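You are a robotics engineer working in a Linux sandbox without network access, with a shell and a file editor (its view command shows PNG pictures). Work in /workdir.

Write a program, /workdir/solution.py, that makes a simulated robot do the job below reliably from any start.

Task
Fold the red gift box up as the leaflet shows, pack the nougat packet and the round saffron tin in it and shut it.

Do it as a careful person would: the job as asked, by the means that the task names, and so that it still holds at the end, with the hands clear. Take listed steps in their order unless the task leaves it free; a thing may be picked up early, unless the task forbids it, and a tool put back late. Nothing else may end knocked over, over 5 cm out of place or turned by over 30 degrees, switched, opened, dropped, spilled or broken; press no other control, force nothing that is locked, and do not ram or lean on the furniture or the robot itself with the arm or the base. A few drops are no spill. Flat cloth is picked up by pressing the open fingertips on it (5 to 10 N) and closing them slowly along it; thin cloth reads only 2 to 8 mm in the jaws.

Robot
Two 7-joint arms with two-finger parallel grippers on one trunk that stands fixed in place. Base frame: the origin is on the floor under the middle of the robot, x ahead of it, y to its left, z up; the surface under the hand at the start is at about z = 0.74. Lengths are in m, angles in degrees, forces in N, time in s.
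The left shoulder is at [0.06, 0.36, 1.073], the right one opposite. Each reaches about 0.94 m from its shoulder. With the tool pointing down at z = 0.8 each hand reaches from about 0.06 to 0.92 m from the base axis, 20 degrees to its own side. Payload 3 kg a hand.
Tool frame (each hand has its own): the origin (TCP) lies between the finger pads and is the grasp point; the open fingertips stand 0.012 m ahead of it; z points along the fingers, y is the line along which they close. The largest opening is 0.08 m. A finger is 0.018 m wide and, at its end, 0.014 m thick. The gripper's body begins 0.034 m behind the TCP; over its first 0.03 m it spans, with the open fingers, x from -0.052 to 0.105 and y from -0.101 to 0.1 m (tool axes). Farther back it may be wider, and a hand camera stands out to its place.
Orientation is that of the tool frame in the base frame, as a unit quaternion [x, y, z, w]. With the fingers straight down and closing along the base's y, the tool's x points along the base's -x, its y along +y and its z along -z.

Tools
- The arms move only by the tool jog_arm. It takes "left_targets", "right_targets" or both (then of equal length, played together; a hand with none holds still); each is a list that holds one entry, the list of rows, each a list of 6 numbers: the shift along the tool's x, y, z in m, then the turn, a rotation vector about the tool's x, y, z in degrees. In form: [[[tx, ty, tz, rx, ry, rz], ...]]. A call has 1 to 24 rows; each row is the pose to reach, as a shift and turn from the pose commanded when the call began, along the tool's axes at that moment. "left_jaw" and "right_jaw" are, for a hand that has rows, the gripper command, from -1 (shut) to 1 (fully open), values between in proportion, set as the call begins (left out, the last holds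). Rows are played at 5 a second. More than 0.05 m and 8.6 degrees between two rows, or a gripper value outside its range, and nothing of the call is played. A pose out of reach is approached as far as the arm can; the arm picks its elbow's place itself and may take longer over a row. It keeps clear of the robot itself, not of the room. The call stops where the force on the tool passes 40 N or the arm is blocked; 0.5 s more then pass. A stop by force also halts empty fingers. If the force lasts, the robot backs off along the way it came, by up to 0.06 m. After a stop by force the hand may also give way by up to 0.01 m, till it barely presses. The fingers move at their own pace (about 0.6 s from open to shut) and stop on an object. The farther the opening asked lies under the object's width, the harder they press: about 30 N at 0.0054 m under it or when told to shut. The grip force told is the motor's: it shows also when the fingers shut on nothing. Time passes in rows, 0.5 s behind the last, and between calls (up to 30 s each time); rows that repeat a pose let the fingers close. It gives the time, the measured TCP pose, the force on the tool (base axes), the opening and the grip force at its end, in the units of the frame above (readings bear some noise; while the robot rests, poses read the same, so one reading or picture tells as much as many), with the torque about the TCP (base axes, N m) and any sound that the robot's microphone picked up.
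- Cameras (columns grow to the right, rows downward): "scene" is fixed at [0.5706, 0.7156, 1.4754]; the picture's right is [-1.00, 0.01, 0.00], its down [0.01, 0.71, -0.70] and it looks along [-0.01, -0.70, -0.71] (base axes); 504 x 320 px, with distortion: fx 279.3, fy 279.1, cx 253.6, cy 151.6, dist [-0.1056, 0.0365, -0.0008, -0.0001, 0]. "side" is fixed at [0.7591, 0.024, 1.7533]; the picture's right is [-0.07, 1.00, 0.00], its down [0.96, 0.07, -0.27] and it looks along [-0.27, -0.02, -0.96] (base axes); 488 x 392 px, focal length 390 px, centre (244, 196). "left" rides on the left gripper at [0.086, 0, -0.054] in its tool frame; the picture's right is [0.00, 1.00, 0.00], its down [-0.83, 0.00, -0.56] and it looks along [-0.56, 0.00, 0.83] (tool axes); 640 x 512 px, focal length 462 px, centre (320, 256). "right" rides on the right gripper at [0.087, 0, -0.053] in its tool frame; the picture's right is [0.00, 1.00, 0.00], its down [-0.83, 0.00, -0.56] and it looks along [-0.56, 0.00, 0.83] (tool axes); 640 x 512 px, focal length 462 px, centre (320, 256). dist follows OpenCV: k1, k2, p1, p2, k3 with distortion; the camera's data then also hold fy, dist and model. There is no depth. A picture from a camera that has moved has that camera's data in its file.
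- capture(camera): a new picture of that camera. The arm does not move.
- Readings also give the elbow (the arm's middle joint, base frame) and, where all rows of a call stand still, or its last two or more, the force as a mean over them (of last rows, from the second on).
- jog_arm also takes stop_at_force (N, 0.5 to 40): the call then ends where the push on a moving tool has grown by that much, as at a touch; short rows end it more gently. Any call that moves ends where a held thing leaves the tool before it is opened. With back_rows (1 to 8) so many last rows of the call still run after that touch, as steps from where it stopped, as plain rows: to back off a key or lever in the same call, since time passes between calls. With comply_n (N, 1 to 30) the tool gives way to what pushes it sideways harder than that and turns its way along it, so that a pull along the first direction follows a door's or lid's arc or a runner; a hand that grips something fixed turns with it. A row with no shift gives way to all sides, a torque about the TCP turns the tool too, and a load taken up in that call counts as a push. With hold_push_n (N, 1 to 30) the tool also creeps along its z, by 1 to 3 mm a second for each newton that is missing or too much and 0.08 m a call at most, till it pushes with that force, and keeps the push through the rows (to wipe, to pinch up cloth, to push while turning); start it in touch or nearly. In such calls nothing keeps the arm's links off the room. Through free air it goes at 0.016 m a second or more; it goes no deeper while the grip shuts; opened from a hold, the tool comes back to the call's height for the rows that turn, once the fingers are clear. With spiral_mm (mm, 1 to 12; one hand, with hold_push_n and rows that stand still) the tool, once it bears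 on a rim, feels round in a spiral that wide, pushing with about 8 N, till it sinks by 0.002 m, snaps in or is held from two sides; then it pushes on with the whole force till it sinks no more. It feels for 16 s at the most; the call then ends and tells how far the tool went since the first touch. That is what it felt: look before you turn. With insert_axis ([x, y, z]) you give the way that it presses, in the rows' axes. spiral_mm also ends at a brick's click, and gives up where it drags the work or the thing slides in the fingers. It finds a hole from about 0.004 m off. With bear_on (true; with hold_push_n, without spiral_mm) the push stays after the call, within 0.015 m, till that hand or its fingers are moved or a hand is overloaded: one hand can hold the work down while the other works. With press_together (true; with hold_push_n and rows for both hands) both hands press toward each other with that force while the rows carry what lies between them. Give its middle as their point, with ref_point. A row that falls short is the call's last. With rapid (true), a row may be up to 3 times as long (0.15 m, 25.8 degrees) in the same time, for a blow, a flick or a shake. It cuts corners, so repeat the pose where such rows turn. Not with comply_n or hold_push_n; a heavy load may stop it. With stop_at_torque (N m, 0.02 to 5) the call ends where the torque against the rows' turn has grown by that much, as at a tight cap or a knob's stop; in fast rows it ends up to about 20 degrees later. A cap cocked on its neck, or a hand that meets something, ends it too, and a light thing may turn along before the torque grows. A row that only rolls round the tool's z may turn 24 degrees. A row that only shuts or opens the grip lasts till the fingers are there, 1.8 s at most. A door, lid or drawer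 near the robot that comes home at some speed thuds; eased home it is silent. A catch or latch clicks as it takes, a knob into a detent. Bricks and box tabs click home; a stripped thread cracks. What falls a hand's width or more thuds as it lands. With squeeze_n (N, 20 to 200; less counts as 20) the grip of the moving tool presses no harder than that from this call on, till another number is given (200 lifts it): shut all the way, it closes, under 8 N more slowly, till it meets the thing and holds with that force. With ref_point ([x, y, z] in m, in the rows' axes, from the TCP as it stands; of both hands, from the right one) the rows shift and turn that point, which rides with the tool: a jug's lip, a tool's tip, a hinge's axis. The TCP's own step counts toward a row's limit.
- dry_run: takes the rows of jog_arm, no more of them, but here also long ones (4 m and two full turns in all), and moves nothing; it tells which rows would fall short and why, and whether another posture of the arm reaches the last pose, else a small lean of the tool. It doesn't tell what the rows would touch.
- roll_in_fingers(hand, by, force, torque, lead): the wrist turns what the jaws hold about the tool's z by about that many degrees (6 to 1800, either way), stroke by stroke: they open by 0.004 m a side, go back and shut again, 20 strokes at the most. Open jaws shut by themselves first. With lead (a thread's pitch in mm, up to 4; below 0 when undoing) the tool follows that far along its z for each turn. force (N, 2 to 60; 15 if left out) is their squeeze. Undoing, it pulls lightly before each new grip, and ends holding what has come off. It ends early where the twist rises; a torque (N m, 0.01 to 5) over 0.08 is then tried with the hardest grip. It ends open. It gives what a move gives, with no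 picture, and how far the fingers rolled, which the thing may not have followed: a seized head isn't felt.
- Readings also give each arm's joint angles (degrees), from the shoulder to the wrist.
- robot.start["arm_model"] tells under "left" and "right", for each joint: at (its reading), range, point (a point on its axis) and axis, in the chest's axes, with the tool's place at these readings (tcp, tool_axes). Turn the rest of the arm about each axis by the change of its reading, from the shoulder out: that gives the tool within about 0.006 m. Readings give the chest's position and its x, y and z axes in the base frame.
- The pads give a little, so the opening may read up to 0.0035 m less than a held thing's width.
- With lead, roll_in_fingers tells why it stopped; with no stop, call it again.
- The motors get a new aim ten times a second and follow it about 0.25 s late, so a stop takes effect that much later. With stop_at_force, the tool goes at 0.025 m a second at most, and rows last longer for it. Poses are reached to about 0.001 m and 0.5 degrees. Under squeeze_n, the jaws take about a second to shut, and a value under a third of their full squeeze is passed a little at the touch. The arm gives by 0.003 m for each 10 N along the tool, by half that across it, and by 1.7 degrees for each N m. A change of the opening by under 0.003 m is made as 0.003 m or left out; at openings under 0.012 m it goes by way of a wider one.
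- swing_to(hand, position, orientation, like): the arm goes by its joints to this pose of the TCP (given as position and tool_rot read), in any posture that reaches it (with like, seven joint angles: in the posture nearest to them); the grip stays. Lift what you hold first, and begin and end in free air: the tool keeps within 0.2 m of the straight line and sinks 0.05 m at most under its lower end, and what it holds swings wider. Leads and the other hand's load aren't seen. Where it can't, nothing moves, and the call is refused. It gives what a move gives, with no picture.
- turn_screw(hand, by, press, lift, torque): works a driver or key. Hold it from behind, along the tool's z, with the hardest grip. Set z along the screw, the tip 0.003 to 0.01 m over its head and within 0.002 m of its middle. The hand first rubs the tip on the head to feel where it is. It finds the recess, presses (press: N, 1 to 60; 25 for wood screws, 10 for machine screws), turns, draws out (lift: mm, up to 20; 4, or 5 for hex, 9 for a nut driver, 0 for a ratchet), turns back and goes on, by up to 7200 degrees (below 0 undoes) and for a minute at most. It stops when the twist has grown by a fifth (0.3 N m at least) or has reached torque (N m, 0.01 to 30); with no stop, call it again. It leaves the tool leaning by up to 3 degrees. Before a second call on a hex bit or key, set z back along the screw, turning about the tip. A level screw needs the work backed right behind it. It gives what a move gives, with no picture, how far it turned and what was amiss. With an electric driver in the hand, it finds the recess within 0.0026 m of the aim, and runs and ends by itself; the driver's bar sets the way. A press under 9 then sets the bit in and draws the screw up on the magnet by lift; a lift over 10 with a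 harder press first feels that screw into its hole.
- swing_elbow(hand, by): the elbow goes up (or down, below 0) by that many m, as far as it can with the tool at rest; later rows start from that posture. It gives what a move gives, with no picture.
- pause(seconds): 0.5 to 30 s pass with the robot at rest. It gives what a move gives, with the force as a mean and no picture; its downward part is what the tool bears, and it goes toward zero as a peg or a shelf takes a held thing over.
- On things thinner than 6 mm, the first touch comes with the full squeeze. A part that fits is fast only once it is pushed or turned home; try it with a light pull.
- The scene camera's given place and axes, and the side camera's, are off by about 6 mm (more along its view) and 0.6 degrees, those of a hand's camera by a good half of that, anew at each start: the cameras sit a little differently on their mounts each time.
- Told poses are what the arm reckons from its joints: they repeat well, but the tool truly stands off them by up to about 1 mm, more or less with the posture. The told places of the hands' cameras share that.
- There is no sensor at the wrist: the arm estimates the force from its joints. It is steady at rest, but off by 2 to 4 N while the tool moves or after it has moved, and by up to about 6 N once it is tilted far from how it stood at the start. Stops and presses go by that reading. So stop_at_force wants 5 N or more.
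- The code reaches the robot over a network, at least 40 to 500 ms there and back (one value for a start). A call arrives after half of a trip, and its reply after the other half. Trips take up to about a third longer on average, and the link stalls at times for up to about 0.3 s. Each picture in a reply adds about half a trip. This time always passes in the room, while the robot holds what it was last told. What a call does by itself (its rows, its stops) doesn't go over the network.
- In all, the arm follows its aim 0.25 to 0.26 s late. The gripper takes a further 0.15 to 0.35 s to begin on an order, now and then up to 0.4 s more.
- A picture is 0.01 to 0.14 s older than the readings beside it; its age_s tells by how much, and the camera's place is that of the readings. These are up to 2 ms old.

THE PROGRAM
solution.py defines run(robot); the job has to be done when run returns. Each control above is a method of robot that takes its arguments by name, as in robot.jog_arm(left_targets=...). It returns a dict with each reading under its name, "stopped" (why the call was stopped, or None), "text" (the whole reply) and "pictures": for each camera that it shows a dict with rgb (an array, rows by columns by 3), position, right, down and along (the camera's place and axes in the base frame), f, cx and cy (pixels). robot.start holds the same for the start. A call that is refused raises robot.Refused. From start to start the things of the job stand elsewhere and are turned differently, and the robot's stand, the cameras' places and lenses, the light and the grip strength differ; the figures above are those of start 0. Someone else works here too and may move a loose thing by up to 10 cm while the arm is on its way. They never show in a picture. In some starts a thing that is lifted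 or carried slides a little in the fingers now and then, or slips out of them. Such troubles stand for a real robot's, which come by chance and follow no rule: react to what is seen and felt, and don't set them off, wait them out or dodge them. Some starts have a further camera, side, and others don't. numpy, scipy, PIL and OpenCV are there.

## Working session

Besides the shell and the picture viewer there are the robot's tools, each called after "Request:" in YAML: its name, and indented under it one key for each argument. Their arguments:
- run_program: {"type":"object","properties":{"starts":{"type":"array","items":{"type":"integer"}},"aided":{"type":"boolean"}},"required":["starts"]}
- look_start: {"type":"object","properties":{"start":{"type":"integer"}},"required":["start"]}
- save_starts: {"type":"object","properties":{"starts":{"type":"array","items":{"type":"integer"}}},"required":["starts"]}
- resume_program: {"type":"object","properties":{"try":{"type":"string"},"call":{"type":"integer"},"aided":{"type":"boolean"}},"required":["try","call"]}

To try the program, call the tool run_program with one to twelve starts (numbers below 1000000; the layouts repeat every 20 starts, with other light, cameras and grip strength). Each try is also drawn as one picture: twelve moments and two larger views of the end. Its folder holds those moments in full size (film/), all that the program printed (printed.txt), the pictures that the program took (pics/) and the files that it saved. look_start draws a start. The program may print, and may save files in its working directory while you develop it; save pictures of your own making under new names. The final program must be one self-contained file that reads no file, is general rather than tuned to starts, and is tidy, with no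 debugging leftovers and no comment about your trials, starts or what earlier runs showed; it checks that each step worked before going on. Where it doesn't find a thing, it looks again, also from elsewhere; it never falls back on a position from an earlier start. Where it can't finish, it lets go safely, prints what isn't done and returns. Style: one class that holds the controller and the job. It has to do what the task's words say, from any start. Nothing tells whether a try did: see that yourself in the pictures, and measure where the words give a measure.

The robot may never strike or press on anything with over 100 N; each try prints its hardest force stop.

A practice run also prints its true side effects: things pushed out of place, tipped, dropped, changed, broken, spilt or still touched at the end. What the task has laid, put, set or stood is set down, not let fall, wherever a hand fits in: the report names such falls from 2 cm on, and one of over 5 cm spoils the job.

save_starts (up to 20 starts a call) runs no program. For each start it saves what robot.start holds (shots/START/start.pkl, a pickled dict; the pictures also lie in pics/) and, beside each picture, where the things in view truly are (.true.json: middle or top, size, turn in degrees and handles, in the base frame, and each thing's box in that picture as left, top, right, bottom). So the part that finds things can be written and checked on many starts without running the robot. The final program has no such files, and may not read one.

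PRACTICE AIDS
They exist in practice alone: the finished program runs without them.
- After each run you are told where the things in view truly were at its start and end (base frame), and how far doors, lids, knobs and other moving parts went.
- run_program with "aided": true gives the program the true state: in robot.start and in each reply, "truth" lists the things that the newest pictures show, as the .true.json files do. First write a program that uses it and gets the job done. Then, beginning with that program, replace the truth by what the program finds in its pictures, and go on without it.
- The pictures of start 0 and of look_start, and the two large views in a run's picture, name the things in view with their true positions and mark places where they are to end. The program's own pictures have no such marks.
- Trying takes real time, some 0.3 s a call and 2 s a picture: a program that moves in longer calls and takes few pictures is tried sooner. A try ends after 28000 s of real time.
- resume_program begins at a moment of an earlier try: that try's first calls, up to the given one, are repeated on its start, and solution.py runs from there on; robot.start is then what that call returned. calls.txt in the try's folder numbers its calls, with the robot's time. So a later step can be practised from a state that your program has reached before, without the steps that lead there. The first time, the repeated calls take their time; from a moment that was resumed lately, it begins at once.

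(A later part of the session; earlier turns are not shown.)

```bash
cd /workdir; sed -n 480,960p solution.py
```

```text
            if agreeing >= needed:
                needed, best = agreeing + 5, self.box
        self.box = best
        return dict(zip(NAME, views))

    def shows(self, view, points):
        """How much of card, and of mat, a picture shows at each of these points of the box frame."""
        return [self.sample(view, view[kind], to_base(self.box, points)) for kind in ("card", "mat")]

    def bare(self, hand, points):
        """Whether a hand sees the mat, not card, at these points of the box frame."""
        card, mat = self.shows(*self.look(hand), points)
        return mat.mean() > 2 * card.mean()

    def spot(self, view, gift, middle, reach, floors):
        """Contrast and place of a gift's print near a point, as it lies at one of these heights.

        The contrast is that of the print's weaker half, so that a lone edge does not pass for it.
        """
        def match(tint, pattern):
            weights = pattern / np.where(pattern > 0, (pattern > 0).sum(), (pattern < 0).sum())
            return cv2.matchTemplate(tint, weights.astype(np.float32), cv2.TM_CCORR)

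        cell = 0.7
        steps = np.arange(-reach - 50, reach + 50, cell)
        plane = np.stack(np.meshgrid(middle[0] + steps, middle[1] + steps), axis=-1)
        patch = at_height(np.stack(np.meshgrid(*[np.arange(-70, 71) * cell] * 2), axis=-1), 0)
        found = []
        for floor in floors:
            tint = self.sample(view, view[gift.tint], at_height(plane, floor + gift.height))
            for yaw in gift.yaws:
                along, across, _ = np.moveaxis(patch @ about_z(yaw), -1, 0)
                pattern = gift.pattern(along, across)
                one, other = (match(tint, pattern * half) for half in (across > 0, across < 0))
                row, column = peak = np.unravel_index((one + other).argmax(), one.shape)
                found.append((one[peak] + other[peak], min(one[peak], other[peak]),
                              (*plane[row + 70, column + 70], yaw)))
        return max(found)[1:]

    # ---- Bringing the flat blank to where both arms reach it ----

    def hover(self, goals):
        """Takes upright hands to poses in free air, turning each the way its wrist allows."""
        def azimuth(rotation):
            return (np.degrees(np.arctan2(rotation[1, 0], rotation[0, 0])) - 45) % 360 + 45

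        self.move({hand: [((self.aim[hand][0] + position) / 2,
                           fingers_down((azimuth(self.aim[hand][1]) + azimuth(rotation)) / 2)),
                          (position, rotation)]
                   for hand, (position, rotation) in goals.items()}, jaw=0)

    def locate_blank(self):
        """Finds the flat blank, looking again from above where the first pictures are not enough."""
        for ahead, apart in ((None, None), (480, 220), (400, 380), (600, 300)):
            if ahead:
                self.hover({hand: (np.array([ahead, 60 - hand * apart, 340.0]),
                                   fingers_down(180 + 45 * hand)) for hand in NAME})
            views = self.look(LEFT, RIGHT, "scene")
            match, self.box = self.search(views, OUTLINE, [*OUTLINE, OUTLINE[0]], range(-180, 180, 3))
            if match > 0.45 and self.fit_box(views[:2], BLANK_EDGES) > 40:
                return
        raise Trouble("the flat box is not to be seen")

    def locate_leaflet(self):
        """Notes for each y of ACROSS the x at which something other than the blank covers the mat."""
        self.hover({hand: (np.array([500, 280 - hand * 140, 340.0]), fingers_down(180)) for hand in NAME})
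        table = grid(AHEAD, ACROSS, 0)[:, :, 0]
        mat = sum(self.sample(view, view["mat"], table) for view in self.look(LEFT, RIGHT))
        covered = (mat < 0.5).astype(np.uint8)
        blank = (to_base(self.box, at_height(OUTLINE, 0)) - table[0, 0])[:, 1::-1] / 5
        cv2.fillPoly(covered, [blank.round().astype(np.int32)], 0)
        covered = binary_opening(covered, np.ones((4, 4)))
        foot = np.where(covered.any(axis=0), AHEAD[covered.argmax(axis=0)] - 12, AHEAD[-1])
        self.leaflet = (foot + np.abs(ACROSS - ACROSS[:, None])).min(axis=1)

    def room(self, place, points):
        """How far in front of the leaflet's sloping face these points of a frame are, at the least."""
        x, y, z = to_base(place, points).T
        return (np.interp(y, ACROSS, self.leaflet) + 0.7 * z - x).min()

    def clear_of_leaflet(self, place, points):
        return place[0] - np.clip(15 - self.room(place, points), 0, 40), place[1], place[2]

    def confirm_blank(self):
        known = np.array(self.box)
        if self.fit_box(self.look(LEFT, RIGHT), BLANK_EDGES) < 20 or np.abs(self.box - known).max() > 8:
            raise Trouble("the flat box is no longer where it was")

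    def route(self):
        """Places that lead the blank to FOR_LONG_WALLS, clear of the leaflet and the board."""
        def excess(place):
            return np.array([max(0, 25 - self.room(place, corners)),
                             min(0, to_base(place, corners)[:, 1].min() - RIGHT_LIMIT), 0])

        start, corners = np.array(self.box), at_height(OUTLINE, 0)
        way = self.clear_of_leaflet(FOR_LONG_WALLS, AROUND_LONG_WALLS) - start
        way[2] = wrapped(way[2])
        count = int(max(np.hypot(*way[:2]) / 8, abs(way[2]) / 3)) + 1
        places = []
        for share in np.linspace(0, 1, count + 1):
            place = start + share * way
            allowed = np.abs(excess(start)) * max(0, 1 - 1.5 * share)
            places.append(place - excess(place) + np.clip(excess(place), -allowed, allowed))
        return places

    def strain(self, cage, place):
        """By how many mm the hands at a cage would be outside easy reach or too near the leaflet."""
        spots = at_height(cage, 0)
        left, right = to_base(place, spots)[:, :2]
        slant = np.degrees(np.arctan2(abs(left[0] - right[0]), left[1] - right[1]))
        reach = np.linalg.norm(left - SHOULDER[LEFT]), np.linalg.norm(right - SHOULDER[RIGHT])
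        room = min(self.room(place, spot + AROUND_HAND) for spot in spots)
        return max(360 - min(reach), max(reach) - 770, 350 - min(left[0], right[0]), 3 * (slant - 50),
                   8 * (15 - room))

    def plan_drag(self):
        """The cage that takes the blank farthest along its route, and that part of the route.

        The part is long enough to take up the play of the blank between the fingertips.
        """
        places = self.route()
        strains = np.array([[self.strain(cage, place) for place in places] for cage in CAGES])
        limit = max(0, strains.min(axis=0).max() + 10, strains[:, :4].max(axis=1).min())
        lengths = np.cumprod(strains <= limit, axis=1).sum(axis=1)
        best = max(range(len(CAGES)), key=lambda i: (lengths[i], -strains[i, :lengths[i] or 1].max()))
        return CAGES[best], places[:lengths[best]]

    def drag_blank(self):
        """Sets a fingertip into two opposite corners of the blank and slides it between them."""
        cage, places = self.plan_drag()
        middle_yaw = places[len(places) // 2][2]
        turns = {hand: fingers_down(0 if abs(wrapped(middle_yaw - 235 - 25 * hand)) < 90 else 180)
                 for hand in NAME}
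        low = dict.fromkeys(NAME, 0.0)

        def spots(*stations):
            ways = {hand: [] for hand in NAME}
            for hand, spot, other in zip(NAME, np.array(cage), np.array(cage[::-1])):
                for gap, z, frame in stations:
                    point = at_height(spot + gap * np.sign(spot - other), z + low[hand])
                    ways[hand].append(self.pose(point, turns[hand], frame=frame))
            return ways

        self.hover({hand: way[0] for hand, way in spots((8, 140, None)).items()})
        with suppress(Trouble):
            for height in (40, 6):
                self.confirm_blank()
                self.move(spots((8, height, None)), step=20, jolts=0)
            for first in range(0, len(places), 9):
                for hand, (pose,) in spots((1 if first else 8, 0, None)).items():
                    low[hand] += self.feel_mat(hand, pose)
                self.move(spots((1 if first else 8, 0, None)))
                stretch = places[first:first + 9]
                self.move(spots(*[(1, 0, place) for place in stretch]), step=4.5, turn=5, jolts=2)
                self.box = tuple(stretch[-1])
        self.move({hand: [self.shifted(hand, (0, 0, z)) for z in (5, 160)] for hand in NAME}, jaw=0)

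    def survey_blank(self):
        """Looks at the blank from three sides with each hand, for its place and the cameras'."""
        x, y = np.clip(self.box[:2], (420, 0), (570, 300))
        views = []
        for swivel in (-60, 0, 60):
            self.hover({LEFT: (np.array([x + 10, y + 135, 180]), fingers_down(160 + swivel)),
                        RIGHT: (np.array([x + 10, y - 135, 180]), fingers_down(260 - swivel))})
            views += self.look(LEFT, RIGHT)
        return self.fit_box(views, BLANK_EDGES, reaches=(14, 10, 7, 4), calibrate=True) > 300

    def fetch_blank(self):
        for attempt in range(10):
            self.mount_error = {}
            self.locate_blank()
            self.locate_leaflet()
            if self.survey_blank():
                off = self.box - self.route()[-1]
                if np.hypot(*off[:2]) < 15 + 2 * attempt and abs(off[2]) < 5 + attempt / 2:
                    return
                self.drag_blank()
        raise Trouble("the flat box does not come to where both hands reach it")

    def pin_blank(self):
        """Takes up the posture for folding, with the left hand holding the base down."""
        self.swing(LEFT, self.pose((0, 60, 200), fingers_down(90, 20)), POSTURE[LEFT])
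        self.swing(RIGHT, self.pose((27, -140, 200), fingers_down(0)), POSTURE[RIGHT])
        self.hold_base()
        self.go(RIGHT, self.pose((27, -138, 150), fingers_down(0)), jaw=0)
        self.confirm_blank()

    # ---- Holding and sliding the box ----

    def hold_base(self):
        """The left hand presses on the base, out of the front wall's way."""
        rotation = fingers_down(90, 24)

        def over(z):
            return self.touching((0, 46, z), rotation, DOWN)

        self.go(LEFT, self.pose((0, 45, 110), rotation), over(8), jaw=60)
        self.press(LEFT, over, 21)

    def hold_panel(self, hand):
        """A hand presses on the flat side panel of its side."""
        rotation = mirrored(hand, 0, 22)

        def over(z):
            return self.touching((hand * 178, 0, z), rotation, DOWN)

        self.go(hand, self.pose((hand * 190, -10, 110), rotation), over(8), jaw=76)
        self.press(hand, over, 22)
        self.on_panel = hand

    def hold_rim(self, hand):
        """A hand presses on the top of its side wall, leaning out of the wing's way."""
        rotation = mirrored(hand, 0, 55)

        def over(z):
            return self.touching((hand * x, -30, 63.5 + z), rotation, DOWN)

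        self.go(hand, self.pose((hand * 140, -30, 130), rotation), jaw=30)
        for x in (83, 86, 80):
            self.go(hand, over(10))
            self.press(hand, over, 18)
            if self.measured(hand)[0][2] > over(-3.5)[0][2]:
                return
        raise Trouble("the hand finds no hold on a side wall")

    def stop_pressing(self, hand):
        self.go(hand, *[self.shifted(hand, (hand * x, 0, z))
                        for x, z in ((0, 11), (0, 11), (25, 18), (30, 115))])

    def at_front_wall(self, hand, y=-57, z=50, x=45, frame=None):
        return self.pose((hand * x, y, z), mirrored(hand, 0, 22), (0, 0, 0), frame)

    def holds_card(self, hand):
        return 0.9 < self.opening(hand) < 4.5

    def pinch_front(self, hand):
        """A hand takes the front wall between its fingers, which also sets that wall upright."""
        self.go(hand, self.at_front_wall(hand, -70, 130, 170), self.at_front_wall(hand, -66, 100),
                self.at_front_wall(hand, -64, 50), jaw=40)
        self.go(hand, *[self.at_front_wall(hand)] * 2, jaw=16, step=3)
        self.set_jaw(hand, 8, rows=2)
        self.set_jaw(hand, 0, squeeze_n=30)
        self.go(hand, self.at_front_wall(hand, z=48), step=1)
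        if not self.holds_card(hand):
            raise Trouble("the front wall is not between the fingers")

    def release_front(self, hand):
        self.go(hand, *[self.at_front_wall(hand)] * 4, self.at_front_wall(hand, -60, 100),
                self.at_front_wall(hand, -70, 130, 170), jaw=28)

    def distance_to(self, place):
        return np.hypot(*np.subtract(self.box, place)[:2])

    def slide(self, goal, grip):
        """The left hand, posed by grip in each frame, slides the box; the right keeps beside it."""
        start = np.array(self.box)
        places = [start + share * (goal - start) for share in np.linspace(0, 1, 9)[1:]]
        beside, rotation = to_frame(start, self.aim[RIGHT][0]), about_z(-start[2]) @ self.aim[RIGHT][1]
        self.move({LEFT: [grip(place) for place in places],
                   RIGHT: [self.pose(beside, rotation, (0, 0, 0), place) for place in places]},
                  step=10, turn=4)
        self.box = goal

    def slide_by_front(self, goal):
        self.slide(goal, lambda place: self.at_front_wall(LEFT, frame=place))
        self.go(LEFT, self.at_front_wall(LEFT, z=48))

    # ---- Front and back wall, ears ----

    def feel_edge(self, hand, finger, outward, expected):
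        """Slides a fingertip over the mat to a flap's edge; returns its distance and the mat's z."""
        self.go(hand, finger(expected + 12, 5))
        low = self.feel_mat(hand, finger(expected + 12, 0))
        self.go(hand, finger(expected + 12, low), finger(expected + 7, low), step=2)
        free = self.force(hand) @ outward
        for distance in np.arange(expected + 6, expected - 8, -1):
            self.go(hand, finger(distance, low))
            push = self.force(hand) @ outward - free
            if push > 4.5:
                return distance + push / 3, low
        return expected, low

    def lift_edge(self, hand, rotation, hinge, outward, length, top=90, lean=0):
        """Raises a flat flap by its free edge, with the back of a finger.

        A first push on the edge bends the crease a little; the second gets well under the edge.
        """
        hinge, outward = at_height(hinge, 0), at_height(outward, 0)
        axis = np.cross((0, 0, 1), outward)
        back = -np.sign(rotation[:, 1] @ outward)

        def finger(distance, z, up=0, tilt=0):
            return self.pose(hinge + distance * outward + (0, 0, z), turned(axis, tilt - 1.5) @ rotation,
                             (0, back * (THICK + 0.26 * up), TIP - up))

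        def bitten(angle):
            c, s = cos_sin(angle)
            return finger((radius + np.interp(angle, (25, 50), (0, 1.5))) * c, 1.5 + radius * s, 6,
                          np.interp(angle, (25, 65), (0, lean)))

        for overlap in (3.5, 5, 2.5, 6.5, 4):
            felt, low = self.feel_edge(hand, finger, outward, length)
            hinge += (felt - length) * outward
            radius = length - overlap
            arc = [cos_sin(angle) for angle in (0, 2, 5, 9, 14, 20, 26, 32) + (38,) * 13]
            with suppress(Stopped):
                self.go(hand, finger(radius + 0.5, low),
                        *[finger(radius * c, low + radius * s) for c, s in arc], jolts=0)
                self.go(hand, finger(length + 6, low + radius * 0.55), finger(length + 8, low + 4),
                        finger(length + 7, low + 0.5), step=8)
                radius = length - 2.5
                self.go(hand, finger(length + 2, low + 0.5),
                        bitten(np.degrees(np.arcsin((low + 5) / radius))), step=2)
                self.go(hand, *[bitten(a) for a in (9, 13, 19, 26, 33, *range(40, top + 1, 10))], step=12)
                beneath = grid(range(30, 49, 6), range(-36, 37, 12), 0) @ np.array([outward, axis, DOWN])
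                if self.bare(hand, hinge * np.abs(outward) + beneath):
                    return
            self.go(hand, finger(length + 12, 65))
        raise Trouble("a flap does not come up from the table")

    def fold_front_wall(self):
        """Raises the front wall and creases it far over, so that it springs back to upright."""
        def pushing(angle, radius=44, swivel=1, rise=0):
            c, s = cos_sin(angle)
            rotation = about_x(15) @ fingers_down(-90 * swivel)
            return self.touching((27, -57 - radius * c, 1 + radius * s + rise), rotation, (0, 1, 0))

        self.lift_edge(RIGHT, fingers_down(0), (27, -56), (0, -1), 60, top=70, lean=12)
        self.go(RIGHT, *[pushing(68, 49, share) for share in np.linspace(0, 1, 10)],
                *[pushing(angle) for angle in range(80, 151, 10)])
        self.wait(9)
        self.go(RIGHT, *[pushing(angle) for angle in (130, 110, 90)], pushing(70, 50),
                pushing(60, 70), pushing(60, 70, rise=50))

    def raise_back_wall(self):
        """Takes the tuck flap and leads the lid over the box, which draws the back wall up."""
        rotation = fingers_down(180)

        def tips(y, z):
            return self.pose((-15, y, z), rotation)

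        def leading(wall, lid):
            (c1, s1), (c2, s2) = cos_sin(wall), cos_sin(wall + lid)
            taut = np.interp(wall, (0, 40), (110, 112.5))
            return self.pose((-15, 56 + 62 * c1 + taut * c2, 1 + 62 * s1 + taut * s2),
                             about_x(np.clip(wall - 120, 0, 20)) @ rotation, (0, 0, TIP + 26))

        def sight(limit):
            self.go(LEFT, tips(303, 100), jaw=0)
            self.refit(BLANK_EDGES[(BLANK_EDGES[:, 1] > -55) & (BLANK_EDGES[:, 1] < limit)])

        def take_tuck():
            sight(290)
            self.lift_edge(LEFT, rotation, (-15, 228), (0, 1), 53)
            self.go(LEFT, tips(275, 40), tips(298, 30), tips(298, 62), step=12)
            sight(224)
            self.go(LEFT, tips(262, 62), tips(262, 28), tips(250, 28), tips(238, 30), tips(226, 30),
                    jaw=34, step=10)
            self.set_jaw(LEFT, 0, rows=4, squeeze_n=20)

        self.go(LEFT, self.pose((0, 50, 60), fingers_down(90, 20)), tips(303, 100), jaw=0)
        self.set_elbow(LEFT)
        self.hold_panel(RIGHT)
        self.insist(LEFT, take_tuck, partial(self.holds_card, LEFT),
                    "the tuck flap is not between the fingers")
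        self.go(LEFT, *[leading(0, lid) for lid in (5, 15, 25)],
                *[leading(wall, 20) for wall in (*range(10, 131, 10), *[135] * 8, *range(130, 69, -10))],
                step=25)
        self.go(LEFT, *[self.aim[LEFT]] * 3, self.shifted(LEFT, (0, 0, 65)), jaw=40)

    def crease_back_wall(self):
        """Pushes the back wall far over from behind, so that it springs back to upright."""
        def pushing(angle, gap=0, rise=0):
            c, s = cos_sin(angle)
            rotation = fingers_down(90, np.interp(angle, (80, 125), (38, 15)))
            return self.touching((10, 57 + 54 * c + gap, 1 + 54 * s + rise), rotation, (0, -1, 0))

        self.go(LEFT, self.pose((0, 190, 260), fingers_down(135, 10)), pushing(75, 100, 120),
                pushing(75, 60), pushing(75, 15), jaw=30)
        self.go(LEFT, *[pushing(angle) for angle in (*range(80, 141, 10), 151)], step=10)
        self.wait(9)
        self.go(LEFT, *[pushing(angle) for angle in range(140, 79, -10)], pushing(75, 60),
                pushing(75, 100, 120), self.pose((0, 190, 270), fingers_down(135, 10)))
        if not self.bare(LEFT, grid(range(-40, 41, 10), range(110, 171, 10), 0)):
            raise Trouble("the back wall does not stay up")
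        self.go(LEFT, self.pose((-30, -100, 270), fingers_down(180)))

    def slide_open_box(self, goal):
        """The left hand slides the box by its front wall, between two holds of the right hand."""
        def tips(y, z, frame=None):
            return self.pose((-30, y, z), fingers_down(180), frame=frame)

        self.set_elbow(LEFT)
        self.go(LEFT, tips(-100, 90), tips(-64, 90), tips(-62, 40), jaw=40)
        self.go(LEFT, tips(-57, 40), step=3)
        self.set_jaw(LEFT, 0, rows=4, squeeze_n=20)
        if not self.holds_card(LEFT):
            raise Trouble("the front wall is not between the fingers")
        self.stop_pressing(RIGHT)
        self.slide(goal, lambda place: tips(-57, 40.5, place))
        self.hold_panel(RIGHT)
        self.go(LEFT, *[tips(-57, 40)] * 3, tips(-77, 42), tips(-95, 42), tips(-85, 50),
                tips(-80, 100), jaw=40)

    def sight_side(self, hand):
        """Corrects the open box's place from above a hand's side panel; returns that hand's view."""
        self.go(hand, self.pose((hand * 150, -70, 110), fingers_down(-90)), jaw=0)
        return self.refit()[hand]

    def steady_for_ears(self, holder):
        """Sees to it that the box lies where the ears are within reach, pressed down by this hand."""
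        def take_over(hand):
            if hand != self.on_panel:
                self.stop_pressing(-hand)
                self.set_elbow(hand)
                self.hold_panel(hand)

        goal = self.clear_of_leaflet(FOR_EARS, AROUND_EARS)
        for _ in range(3):
            if self.distance_to(goal) > 10:
                take_over(RIGHT)
                self.slide_open_box(goal)
                self.sight_side(LEFT)
        take_over(holder)

    def fold_front_ear(self, hand):
        def pushing(angle, gap=0, rise=0):
            slant = np.interp(angle, (55, 105), (1, 0))
            z = np.interp(angle, (0, 30, 60), (17, 18, 22)) + rise
            radius, off = np.interp(angle, (90, 135), (39, 41)), 1 + gap
            c, s = cos_sin(angle)
            return self.pose((hand * (83.5 + radius * c + off * s), -60 + radius * s - off * c, z),
                             fingers_down(-90, 9 * slant, -15 * slant * hand),
                             (-HALF_FINGER * np.clip((90 - angle) / 15, -1, 1), hand * THICK, TIP))

        self.set_elbow(hand)
        self.go(hand, pushing(0, 32, 80), jaw=0)
        self.refit()
        self.go(hand, pushing(0, 32), pushing(0, 14))
        self.go(hand, *[pushing(angle) for angle in range(0, 166, 15)], step=10)
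        self.wait(4)
        self.go(hand, *[pushing(angle) for angle in (150, 135, 120, *range(110, 69, -5))],
                pushing(70, 5, 80), step=15)

    def fold_back_ear(self, hand):
        """The inner face of the rear finger hooks the ear from behind, below the lid's wing."""
        def hooking(angle, out=0, gap=0, rise=0):
            c, s = cos_sin(angle)
            radius, off = np.interp(angle, (0, 30, 90, 110), (45, 42, 42, 38)) + out, 1 + gap
            rotation = mirrored(hand, -min(angle, 90), np.interp(angle, (10, 30, 70), (38, 28, 12)))
            return self.pose((hand * (83.5 + radius * c + off * s), 59.5 - radius * s + off * c,
                              np.interp(angle, (10, 30), (32, 28)) + rise), rotation,
                             (-9 * np.clip((angle - 90) / 20, 0, 1), -hand * 25, TIP))

        self.set_elbow(hand)
        self.go(hand, self.pose((hand * 190, -50, 95), mirrored(hand, 0, 15)), hooking(0, 45, 26, 40),
                hooking(0, 35, 26), hooking(0, 0, 26), hooking(0, 0, 12), jaw=50)
        self.go(hand, *[hooking(angle) for angle in (*range(0, 151, 15), 160)], step=10)
        self.wait(5)
        self.go(hand, *[hooking(angle) for angle in (140, 120, 110, *range(100, 69, -5))],
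                hooking(70, 3, 5, 72), step=12)

    def ear_stands(self, hand, end):
        """Whether an ear's pale cut edge runs along the side of the base, from its front or back end."""
        across = grid(hand * np.arange(66, 94, 0.5), end * np.arange(32, 47, 2), 55)
        card, mat = self.shows(self.sight_side(hand), across)
        return (1 - card - mat).max(axis=0).mean() > 0.6

    def straighten_walls(self):
        """Pushes the front and the back wall upright again, as the ears have levered them out."""
        def tips(y, z, face=1):
            return self.pose((-40, y, z), fingers_down(-90), (-HALF_FINGER * face, 0, TIP))

        self.set_elbow(LEFT)
        self.sight_side(LEFT)
        self.go(LEFT, tips(-105, 100), tips(-105, 38))
        self.go(LEFT, tips(-91, 38), tips(-59, 38), step=6)
        self.go(LEFT, tips(-72, 38), step=1.5)
        self.go(LEFT, tips(-90, 100), tips(-70, 260), tips(185, 260, -1), tips(185, 180, -1))
        self.go(LEFT, tips(130, 185, -1), tips(100, 195, -1), tips(30, 195, -1), step=12)
        self.go(LEFT, tips(90, 195, -1), step=5)
```

```bash
cd /workdir; sed -n 960,1430p solution.py
```

```text
        self.go(LEFT, tips(90, 195, -1), step=5)
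        self.go(LEFT, tips(100, 260, -1), self.pose((-230, -20, 260), fingers_down(-90)),
                self.pose((-230, -20, 130), fingers_down(-90)))

    # ---- Side walls ----

    def click_tabs(self, hand):
        """Presses on a doubled side wall with the palm till it clicks, or gives way under the palm.

        The jaws draw the tabs over their slots while little load is on them, and let the inner
        half slide down once it bears the whole push.
        """
        before, top = self.clicks, self.measured(hand)[0][2]
        for push in (28, 28, 30, 30, 32, 32):
            for jaw, newtons in ((4, 0), (None, push), (None, push), (8, 0), (None, push), (None, 5)):
                if self.clicks > before or self.measured(hand)[0][2] < top - 9:
                    return
                with suppress(Stopped):
                    load = dict(hold_push_n=newtons, bear_on=True) if newtons else {}
                    self.set_jaw(hand, jaw, rows=8, jolts=0, **load)

    def sight_panel(self, hand):
        """Corrects the box's place from above a hand's side panel, and the other hand's hold to suit."""
        for _ in range(2):
            self.go(hand, self.pose((hand * 234, -20, 130), fingers_down(-90)), jaw=0)
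            self.refit(PANEL_EDGES[PANEL_EDGES[:, 0] * hand > 0])
            if np.linalg.norm(self.aim[-hand][0] - self.at_front_wall(-hand)[0]) < 10:
                return
            self.set_jaw(-hand, 28, rows=4)
            self.rise(-hand, 130)
            self.pinch_front(-hand)

    def fold_side_wall(self, hand):
        """Raises a side panel, rolls its inner half over the ears and clicks its tabs home."""
        rotation = fingers_down(-90)

        def finger(x, z, jaw=0, y=-3):
            return self.pose((hand * x, y, z), rotation, (0, hand * (THICK + jaw / 2), TIP))

        def curling(outer, inner, jaw):
            x, z = ((86, 1) + 61.5 * np.array(cos_sin(outer)) + 5 * np.array(cos_sin(outer + inner / 2))
                    + 38 * np.array(cos_sin(outer + inner)) + cos_sin(outer + inner - 90))
            return finger(x, z, jaw)

        def astride(x, z):
            return self.pose((hand * x, -3, z), rotation)

        self.sight_panel(hand)
        self.go(hand, finger(220, 60, y=-20))
        if hand == LEFT:
            self.set_elbow(hand)
        self.lift_edge(hand, rotation, (hand * 150, -20), (hand, 0), 62, top=80)
        for jaw, angles in ((0, ((5, 78), (20, 70), (30, 66), (40, 62))), (14, ((50, 60),)),
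                            (28, ((62, 58),)), (42, ((75, 60),)), (52, ((88, 68), (90, 80), (90, 90)))):
            self.go(hand, *[curling(outer, inner, jaw) for outer, inner in angles], jaw=jaw, step=12)
        for angle in (10, 35, 55, 70, 82):
            c, s = cos_sin(angle)
            jaw = 7.5 + 44 * c
            self.go(hand, *[astride(88 - jaw / 2, max(65 - 46 * s, 21))] * 2, jaw=jaw, step=8,
                    squeeze_n=20)
        self.go(hand, *[astride(84.5, 21)] * 4, jaw=7.5)
        self.click_tabs(hand)
        self.go(hand, *[astride(84, 21)] * 4, astride(84, 125), jaw=24)
        self.swing(hand, self.pose((hand * 170, -40, 140), rotation))

    def lock_side_wall(self, hand):
        before = self.clicks
        self.insist(hand, partial(self.fold_side_wall, hand), lambda: self.clicks > before,
                    "the tabs of a side wall do not click in")

    def fold_left_wall(self):
        self.stop_pressing(RIGHT)
        self.refit()
        self.pinch_front(RIGHT)
        self.lock_side_wall(LEFT)

    def fold_right_wall(self):
        self.pinch_front(LEFT)
        self.release_front(RIGHT)
        for _ in range(3):
            self.slide_by_front(FOR_RIGHT_WALL)
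            self.set_elbow(LEFT)
            self.sight_panel(RIGHT)
            if self.distance_to(FOR_RIGHT_WALL) < 10:
                break
        self.lock_side_wall(RIGHT)
        self.slide_by_front(FOR_PACKING)
        self.release_front(LEFT)

    # ---- Packing ----

    def find_gift(self, gift):
        """Looks down on the table beside the box, from one place after another."""
        best, place = 0.05, None
        for x, y in ((470, -190), (600, -170), (520, -360), (370, -200), (500, -20)):
            self.go(RIGHT, (np.array([x, y, 330.0]), fingers_down(180, -20)), jaw=68)
            contrast, seen = self.spot(*self.look(RIGHT), gift, (x - 20, y), 250, (BOARD / 2,))
            if contrast > best:
                best, place = contrast, seen
            if best > 0.1:
                break
        if place is None:
            raise Trouble(f"the {gift.name} is not to be seen")
        return place

    def sight_gift(self, gift, near, floors):
        """Place of a gift under the right hand, with the view that shows it.

        Glare may dim the print; a dim one counts if it is where the gift was last seen.
        """
        view, = self.look(RIGHT)
        contrast, place = self.spot(view, gift, near, 40, floors)
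        if contrast < gift.contrast and np.hypot(*np.subtract(place, near)[:2]) > 6:
            raise Trouble(f"the {gift.name} is no longer where it was")
        return place, view

    def take_gift(self, gift):
        def over(z):
            return self.pose((gift.off_middle, 0, floor + 9 + z), fingers_down(0, 5), frame=place)

        place, floor = self.find_gift(gift), BOARD
        if self.beside_box(place):
            self.move_box(OFF_THE_GIFTS)
            place = self.find_gift(gift)
        if self.beside_box(place):
            raise Trouble(f"the {gift.name} lies where the box is in the hand's way")
        self.go(RIGHT, over(150), over(90))
        place, view = self.sight_gift(gift, place, np.arange(0, 13, 1.5))
        beside = to_base(place, grid(range(-20, 21, 5), (-36, 36), BOARD / 2))
        floor = BOARD * (1 - self.sample(view, view["mat"], beside).mean())
        self.go(RIGHT, over(60), over(32))
        doubt = 3 + min(floor, BOARD - floor)
        place, _ = self.sight_gift(gift, place, floor + np.arange(-doubt, doubt + 1, 1.5))
        self.go(RIGHT, over(28))
        self.go(RIGHT, over(0), stop_at_force=8)
        self.set_jaw(RIGHT, 0, rows=6, squeeze_n=20)
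        self.go(RIGHT, over(35), step=20, carrying=True)
        if not self.holds(gift):
            raise Slipped(f"the {gift.name} is not between the fingers")

    def holds(self, gift):
        return abs(self.opening(RIGHT) - gift.width) < 5

    def put_gift(self, gift):
        x, y = np.subtract(gift.slot, (0, gift.off_middle))

        def tips(x, y, z):
            return self.pose((x, y, z), about_y(gift.roll) @ fingers_down(-90, 5))

        way = [self.aim[RIGHT], tips(245, -25, 65), tips(170, -25, 95), tips(x, y - 10, 95)]
        self.go(RIGHT, *way[1:], step=25, carrying=True)
        if not self.box_in_place():
            self.go(RIGHT, *way[-2::-1], step=25, carrying=True)
            raise Trouble("the box is no longer where it was")
        self.go(RIGHT, tips(x, y, 80), tips(x, y, gift.tips_z + 22), step=25, carrying=True)
        with suppress(Stopped):
            self.go(RIGHT, tips(x, y, gift.tips_z), stop_at_force=8, carrying=True)
        self.set_jaw(RIGHT, self.opening(RIGHT) + 4.5, rows=4)
        self.go(RIGHT, tips(x, y, 75), step=20)

    def locate_box(self):
        """Finds the folded box by its foot, looking again from higher up where that is needed."""
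        known = self.box
        for corner in ((105, -85, 135), (140, -100, 260)):
            self.go(RIGHT, self.pose(corner, fingers_down(-45), frame=known))
            views = self.look(RIGHT)
            match, self.box = self.search(views, FOOT, FOOT[:3], known[2] + np.arange(-45, 46, 3))
            if match > 0.5 and self.fit_box(views, FOOT_EDGES, 0.5) > 25:
                return
        raise Trouble("the box is not to be seen")

    def box_in_place(self):
        """Whether the left hand, waiting beside the box, still sees its foot where it was."""
        known = self.box
        agreeing = self.fit_box(self.look(LEFT), FOOT_EDGES * (-1, 1, -1, 1), 0.5)
        seen, self.box = self.box, known
        return agreeing > 20 and np.abs(np.subtract(seen, known)).max() < 8

    def move_box(self, goal):
        self.go(RIGHT, self.pose((200, -60, 200), fingers_down(-90)))
        self.rise(LEFT, 270)
        self.go(LEFT, self.at_front_wall(LEFT, -70, 270, 170))
        self.pinch_front(LEFT)
        self.slide_by_front(goal)
        self.release_front(LEFT)
        self.locate_box()

    def check_box(self):
        """Finds the box and slides it back to its place for packing if it is not there."""
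        self.locate_box()
        if self.distance_to(FOR_PACKING) > 20 or abs(self.box[2] - FOR_PACKING[2]) > 8:
            self.move_box(FOR_PACKING)

    def beside_box(self, place):
        """Whether the gripper's body would come down on the box if the hand took a gift there."""
        x, y, _ = np.abs(to_frame(self.box, at_height(place[:2], 0)))
        return np.hypot(max(x - 87, 0), max(y - 57, 0)) < 108

    def packed(self, gift):
        """Whether the right hand, looking in over the front wall, sees a gift on the box's floor."""
        for viewpoint in ((0, -25, 130), (40, -25, 150)):
            self.go(RIGHT, self.pose(viewpoint, fingers_down(-90, -5)))
            contrast, place = self.spot(*self.look(RIGHT), gift, self.box, 80, np.arange(CARD, 25, 2))
            x, y, _ = to_frame(self.box, at_height(place[:2], 0))
            if contrast > gift.contrast and abs(x) < 62 and abs(y) < 36:
                return True
        return False

    def set_down(self, gift):
        """Lowers a gift that the right hand holds onto whatever is under it, and leaves it there."""
        if self.holds(gift):
            with suppress(Stopped):
                self.go(RIGHT, self.shifted(RIGHT, (0, 0, 18 - self.aim[RIGHT][0][2])), stop_at_force=8)
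            self.set_jaw(RIGHT, gift.width + 5, rows=4)
        self.rise(RIGHT, 190)

    def make_room(self):
        """Sets the tin aside if it lies where a finger has to go down beside the packet."""
        nougat, tin = self.find_gift(NOUGAT), self.find_gift(TIN)
        along, across, _ = to_frame(nougat, at_height(tin[:2], 0))
        if abs(along - NOUGAT.off_middle) < 42 and abs(across) < 82:
            self.take_gift(TIN._replace(yaws=(nougat[2] % 180 + 90,)))
            position, rotation = self.aim[RIGHT]
            aside = to_base(nougat, (along, np.copysign(92, across), position[2]))
            self.go(RIGHT, (aside, rotation), step=20, carrying=True)
            self.set_down(TIN)

    def pack(self, gift):
        for attempt in range(9):
            try:
                self.check_box()
                if attempt and self.packed(gift):
                    return
                if gift is NOUGAT:
                    self.make_room()
                self.take_gift(gift)
                self.put_gift(gift)
            except Trouble as trouble:
                print(f"Looking again: {trouble}")
                self.set_down(gift)
        raise Trouble(f"the {gift.name} does not get into the box")

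    # ---- The lid ----

    def fold_wing(self, hand):
        """The rear finger sweeps a wing forward, then both fingers crease it against the lid."""
        rotation = mirrored(hand, 0, 55)

        def sweeping(angle, radius, gap=0):
            c, s = cos_sin(angle)
            off = 1 + gap
            return self.pose((hand * (78 + radius * c + off * s), 55 - radius * s + off * c, 121), rotation,
                             (-9, hand * (24 + np.interp(angle, (70, 110), (THICK, 0))), TIP))

        def tips(x, y, z=121):
            return self.pose((hand * x, y, z), rotation, (-9, 0, TIP))

        self.go(hand, self.pose((hand * 230, -20, 150), rotation), jaw=48)
        self.set_elbow(hand)
        self.go(hand, self.pose((hand * 220, 105, 130), rotation), sweeping(0, 75, 14), sweeping(0, 36, 14))
        self.go(hand, *[sweeping(angle, np.interp(angle, (0, 65, 135), (36, 42, 34)))
                        for angle in range(0, 136, 15)], step=10)
        for jaw in (32, 22, 10):
            self.go(hand, *[tips(54, 56.5 - jaw / 2)] * 2, jaw=jaw, squeeze_n=20)
        self.wait(3)
        self.go(hand, tips(54, 51.5), tips(54, 50), tips(60, 46), tips(100, 46, 131), jaw=40, step=8)
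        self.go(hand, self.pose((hand * 170, 20, 170), rotation))

    def wing_folded(self, hand):
        self.go(hand, self.pose((hand * 150, -40, 240), mirrored(hand, 0, 10)))
        return self.bare(hand, grid(hand * np.arange(102, 123, 4), 54, range(115, 141, 5)))

    def keep_rim(self):
        """Whether the left hand's hold has kept the box in place; if not, it takes a new hold."""
        known = self.box
        self.locate_box()
        kept = np.abs(np.subtract(self.box, known)).max() < 5 and self.force(LEFT)[2] > 10
        if not kept:
            self.go(LEFT, self.shifted(LEFT, (0, 0, 11)), self.shifted(LEFT, (-110, 0, 90)), step=12)
            self.locate_box()
            self.hold_rim(LEFT)
        return kept

    def fold_wings(self):
        self.check_box()
        try:
            self.pinch_front(RIGHT)
        except Trouble as trouble:
            print(f"Looking again: {trouble}")
            self.rise(RIGHT, 190)
            self.check_box()
            self.pinch_front(RIGHT)
        self.insist(LEFT, partial(self.fold_wing, LEFT), partial(self.wing_folded, LEFT),
                    "the left wing of the lid does not stay folded")
        self.hold_rim(LEFT)
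        self.release_front(RIGHT)
        self.keep_rim()
        self.insist(RIGHT, partial(self.fold_wing, RIGHT),
                    lambda: self.keep_rim() and self.wing_folded(RIGHT),
                    "the right wing of the lid does not stay folded")

    @staticmethod
    def on_tuck(lid, tuck, distance):
        """Point of the tuck flap, for the lid's angle from upright and the flap's angle to the lid."""
        (c1, s1), (c2, s2) = cos_sin(lid), cos_sin(lid + tuck)
        return np.array([10, 56.5 - 110 * s1 - distance * s2, 63 + 110 * c1 + distance * c2])

    def fold_tuck(self):
        """Bends the tuck flap forward between the fingers, then creases it with the palm.

        A flap that already leans too far forward for the fingers is left to the palm.
        """
        def gripping(lid, tuck, distance=35):
            return self.pose(self.on_tuck(lid, tuck, distance), about_x(lid + tuck) @ fingers_down(0),
                             (0, 0, 0))

        def palming(lid, tuck, shift=(0, 0, 0)):
            return self.pose(self.on_tuck(lid, tuck, 54) + shift,
                             about_x(max(0, lid + tuck - 90)) @ fingers_down(0), (0, 40, -34))

        self.go(RIGHT, self.pose((170, 20, 270), fingers_down(0, 25)), gripping(0, 0, 85), gripping(0, 0),
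                jaw=80)
        self.set_jaw(RIGHT, 20)
        self.set_jaw(RIGHT, 0, rows=4, squeeze_n=20)
        if self.holds_card(RIGHT):
            self.go(RIGHT, *[gripping(-tuck / 4, tuck) for tuck in (10, 20, 30, 40, *[50] * 10)])
        self.go(RIGHT, *[self.aim[RIGHT]] * 3, palming(-3, 25, (0, -22, 15)), jaw=80)
        self.go(RIGHT, palming(-5, 35), palming(-8, 50), palming(-14, 70), palming(-18, 90),
                palming(-20, 108), palming(-20, 125), step=10)
        self.wait(5)
        self.go(RIGHT, palming(-15, 105), palming(-8, 80), palming(-8, 80, (0, 0, 65)), step=15)

    def tuck_folded(self):
        """Whether the right hand sees the tuck flap reach forward from the top of the lid."""
        self.go(RIGHT, self.pose((10, 70, 235), fingers_down(0)), jaw=58)
        flap = np.array([self.on_tuck(-10, 71, distance) for distance in range(22, 41, 3)])
        card, _ = self.shows(*self.look(RIGHT), flap + grid(range(-72, -63, 2), 0, 0))
        return card.mean() > 0.5

    def close_lid(self):
        """Wedges lid and tuck flap between the fingers and leads the flap in behind the front wall."""
        def rear_tip(point, jaw, roll=0, lean=0):
            return self.pose(point, about_x(roll) @ fingers_down(0, lean), (0, -jaw / 2, TIP))

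        def astride(lid):
            roll = max(lid - 31, 0)
            behind, before = np.tan(np.radians([lid - roll, 60 - lid + roll]))
            depth = 28 / (behind + before)
            off = about_x(roll) @ (0, 1 + depth * behind, -depth)
            return rear_tip(self.on_tuck(lid, 0, 0) + off, 30, roll)

        def on_lid(lid, jaw, roll=0):
            return rear_tip(self.on_tuck(lid, 0, -27) + (0, 0, 1), jaw, roll)

        self.go(RIGHT, rear_tip((10, 105, 222), 58, -12, 14), jaw=58)
        self.go(RIGHT, rear_tip((10, 105, 160), 58, -12, 10), step=8)
        self.go(RIGHT, *[rear_tip((10, 77, 162), 30, -12, 5)] * 3, jaw=30, step=8, squeeze_n=200)
        self.go(RIGHT, *[astride(lid) for lid in (0, 7)], step=6)
        self.stop_pressing(LEFT)
        self.go(RIGHT, *[astride(lid) for lid in (15, 23, 31, 40, 49, 58, 66)], step=8)
        self.go(RIGHT, on_lid(68, 30, 24), on_lid(71, 30, 14), step=4, turn=5)
        self.go(RIGHT, *[on_lid(73, 46, 6)] * 2, on_lid(76, 46), jaw=46)
        self.go(RIGHT, *[on_lid(lid, 46) for lid in (80, 84, 87, 89)], step=2)
        self.go(RIGHT, self.shifted(RIGHT, (0, 0, 60)), step=8)

    def reopen_lid(self):
        """Lifts the lid by the edge of a tuck flap that has stayed outside, and holds the box again."""
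        def lifting(lid, shift=(0, 0, 0)):
            rotation = about_x(np.clip(lid + 20, 0, 35)) @ fingers_down(0)
            return self.pose(self.on_tuck(lid, 62, 55) + shift, rotation, (0, -THICK, TIP - 22))

        self.go(RIGHT, lifting(66, (0, -40, 110)), lifting(66, (0, -30, 0)), jaw=0)
        self.go(RIGHT, *[lifting(lid) for lid in range(66, -35, -10)], step=12)
        self.wait(5)
        self.go(RIGHT, lifting(0), lifting(0, (0, 0, 65)), step=20)
        self.hold_rim(LEFT)

    def press_lid_home(self):
        def over(z):
            return self.pose((10, -36, 64 + z), fingers_down(0))

        self.go(RIGHT, over(70), over(10), jaw=0, step=15)
        self.press(RIGHT, over, 13)
        self.wait(4)
        self.go(RIGHT, over(10), over(65), step=20)

    def is_shut(self):
        """Whether no card stands up over the box's top or out before its front wall."""
        self.rise(RIGHT, 240, jaw=0)
        self.locate_box()
        self.go(RIGHT, self.pose((120, -75, 180), fingers_down(0, 15)), jaw=80)
        view, = self.look(RIGHT)
        above = grid(-78, range(-50, -9, 5), range(74, 85, 5))
        before = grid(range(-50, 51, 10), range(-71, -64, 3), (15, 25))
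        return all(self.shows(view, points)[0].mean() < 0.15 for points in (above, before))

    def shut_box(self):
        self.insist(RIGHT, self.fold_tuck, self.tuck_folded, "the tuck flap does not stay folded")
        for _ in range(3):
            with suppress(Stopped):
                self.close_lid()
            if self.is_shut():
                self.insist(RIGHT, self.press_lid_home, self.is_shut, "the lid does not stay shut")
                return
            self.reopen_lid()
        raise Trouble("the tuck flap does not go in behind the front wall")

    # ---- The job ----

    def begin_box(self):
        """Fetches the blank and folds its front wall, starting anew if the blank has shifted."""
        for _ in range(3):
            self.fetch_blank()
            upright = {hand: (self.aim[hand], self.reading[NAME[hand] + "_joint angles"]) for hand in NAME}
            try:
                self.pin_blank()
                self.fold_front_wall()
                return
            except Trouble as trouble:
                print(f"Looking again: {trouble}")
            self.go(RIGHT, self.shifted(RIGHT, (0, -40, 20)), self.shifted(RIGHT, (0, -50, 120)))
            self.rise(LEFT, 200)
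            for hand in (RIGHT, LEFT):
                self.swing(hand, *upright[hand])
        raise Trouble("the front wall does not come up")

    def fold_back_wall(self):
        self.raise_back_wall()
        self.crease_back_wall()

    def fold_ears(self):
        """Each hand folds both ears of its side while the other presses the box down."""
        for hand in NAME:
            for fold, end in ((self.fold_front_ear, -1), (self.fold_back_ear, 1)):
                self.steady_for_ears(-hand)
                self.insist(hand, partial(fold, hand), partial(self.ear_stands, hand, end),
                            "an ear does not stay folded in")
        self.steady_for_ears(RIGHT)
        self.straighten_walls()

    def clear_hands(self):
        """Lets go of whatever card the hands hold and lifts them off the box."""
        for hand in NAME:
            with suppress(Trouble, self.robot.Refused):
                self.set_jaw(hand, self.opening(hand) + 30, rows=4)
                self.rise(hand, 250)

    def work(self):
        steps = (("fold up the front wall", self.begin_box),
                 ("fold up the back wall", self.fold_back_wall),
                 ("fold in the ears", self.fold_ears),
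                 ("fold and lock the left wall", self.fold_left_wall),
                 ("fold and lock the right wall", self.fold_right_wall),
                 ("pack the nougat packet", partial(self.pack, NOUGAT)),
                 ("pack the saffron tin", partial(self.pack, TIN)),
                 ("fold the wings of the lid", self.fold_wings),
                 ("shut the lid", self.shut_box))
        for number, (_, step) in enumerate(steps):
            try:
                step()
            except (Trouble, self.robot.Refused) as trouble:
                print(f"Stopped: {trouble}. Not done: {'; '.join(what for what, _ in steps[number:])}.")
                break
        else:
            print("The box is folded, packed and shut.")
        self.clear_hands()


def run(robot):
    GiftBoxJob(robot).work()
```

```bash
cd /workdir; for d in runs/130_start* runs/131_start* runs/132_start*; do cmp -s $d/solution.py solution.py || echo "differs $d"; n=$(grep -vc "The box is folded" $d/printed.txt); if [ "$n" != 0 ]; then echo "== $d"; cat $d/printed.txt; fi; done; ls -d runs/13[012]_start* | wc -l; grep -l "The box is folded, packed and shut" runs/13[012]_start*/printed.txt | wc -l; grep -nE "open\(|np\.load|pickle|imread|imwrite|truth|start [0-9]" solution.py; python -m pyflakes solution.py 2>&1 | head; awk 'length>110' solution.py | wc -l
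```

```text
== runs/130_start420
Looking again: stopped in row 6 (right hand): the held thing left the tool; the commanded pose is now the measured one
The box is folded, packed and shut.
== runs/130_start440
Looking again: a flap does not come up from the table
The box is folded, packed and shut.
== runs/130_start451
Looking again: stopped in row 2 (right hand): the held thing left the tool; the commanded pose is now the measured one
The box is folded, packed and shut.
== runs/130_start460
Looking again: stopped in row 1 (right hand): the held thing left the tool; the commanded pose is now the measured one
The box is folded, packed and shut.
== runs/130_start471
Looking again: the saffron tin is no longer where it was
The box is folded, packed and shut.
34
34
python3.13: No module named pyflakes
0
```

View /workdir/runs/132_start511/film.png

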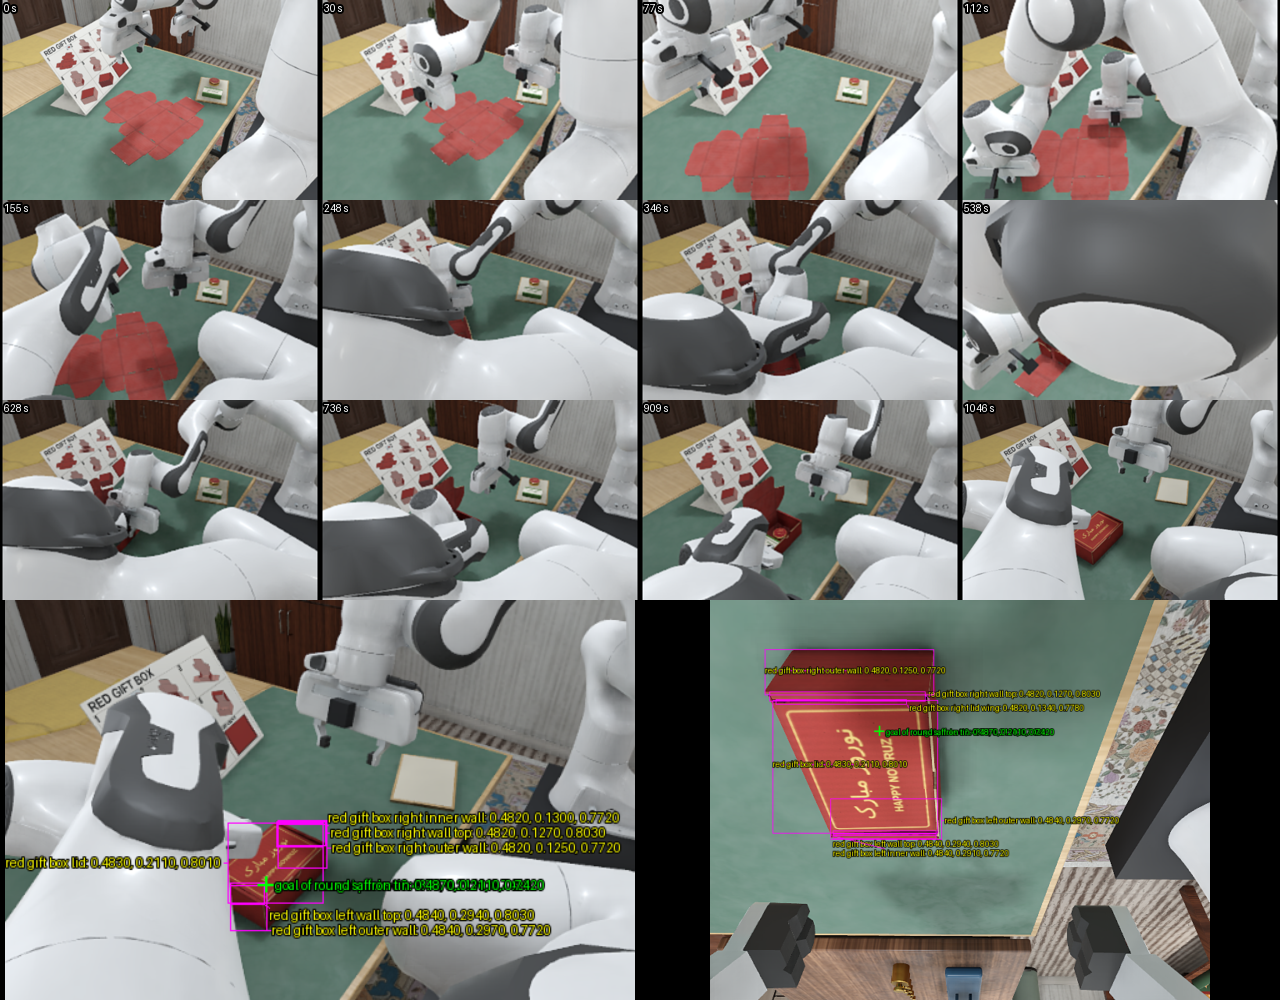

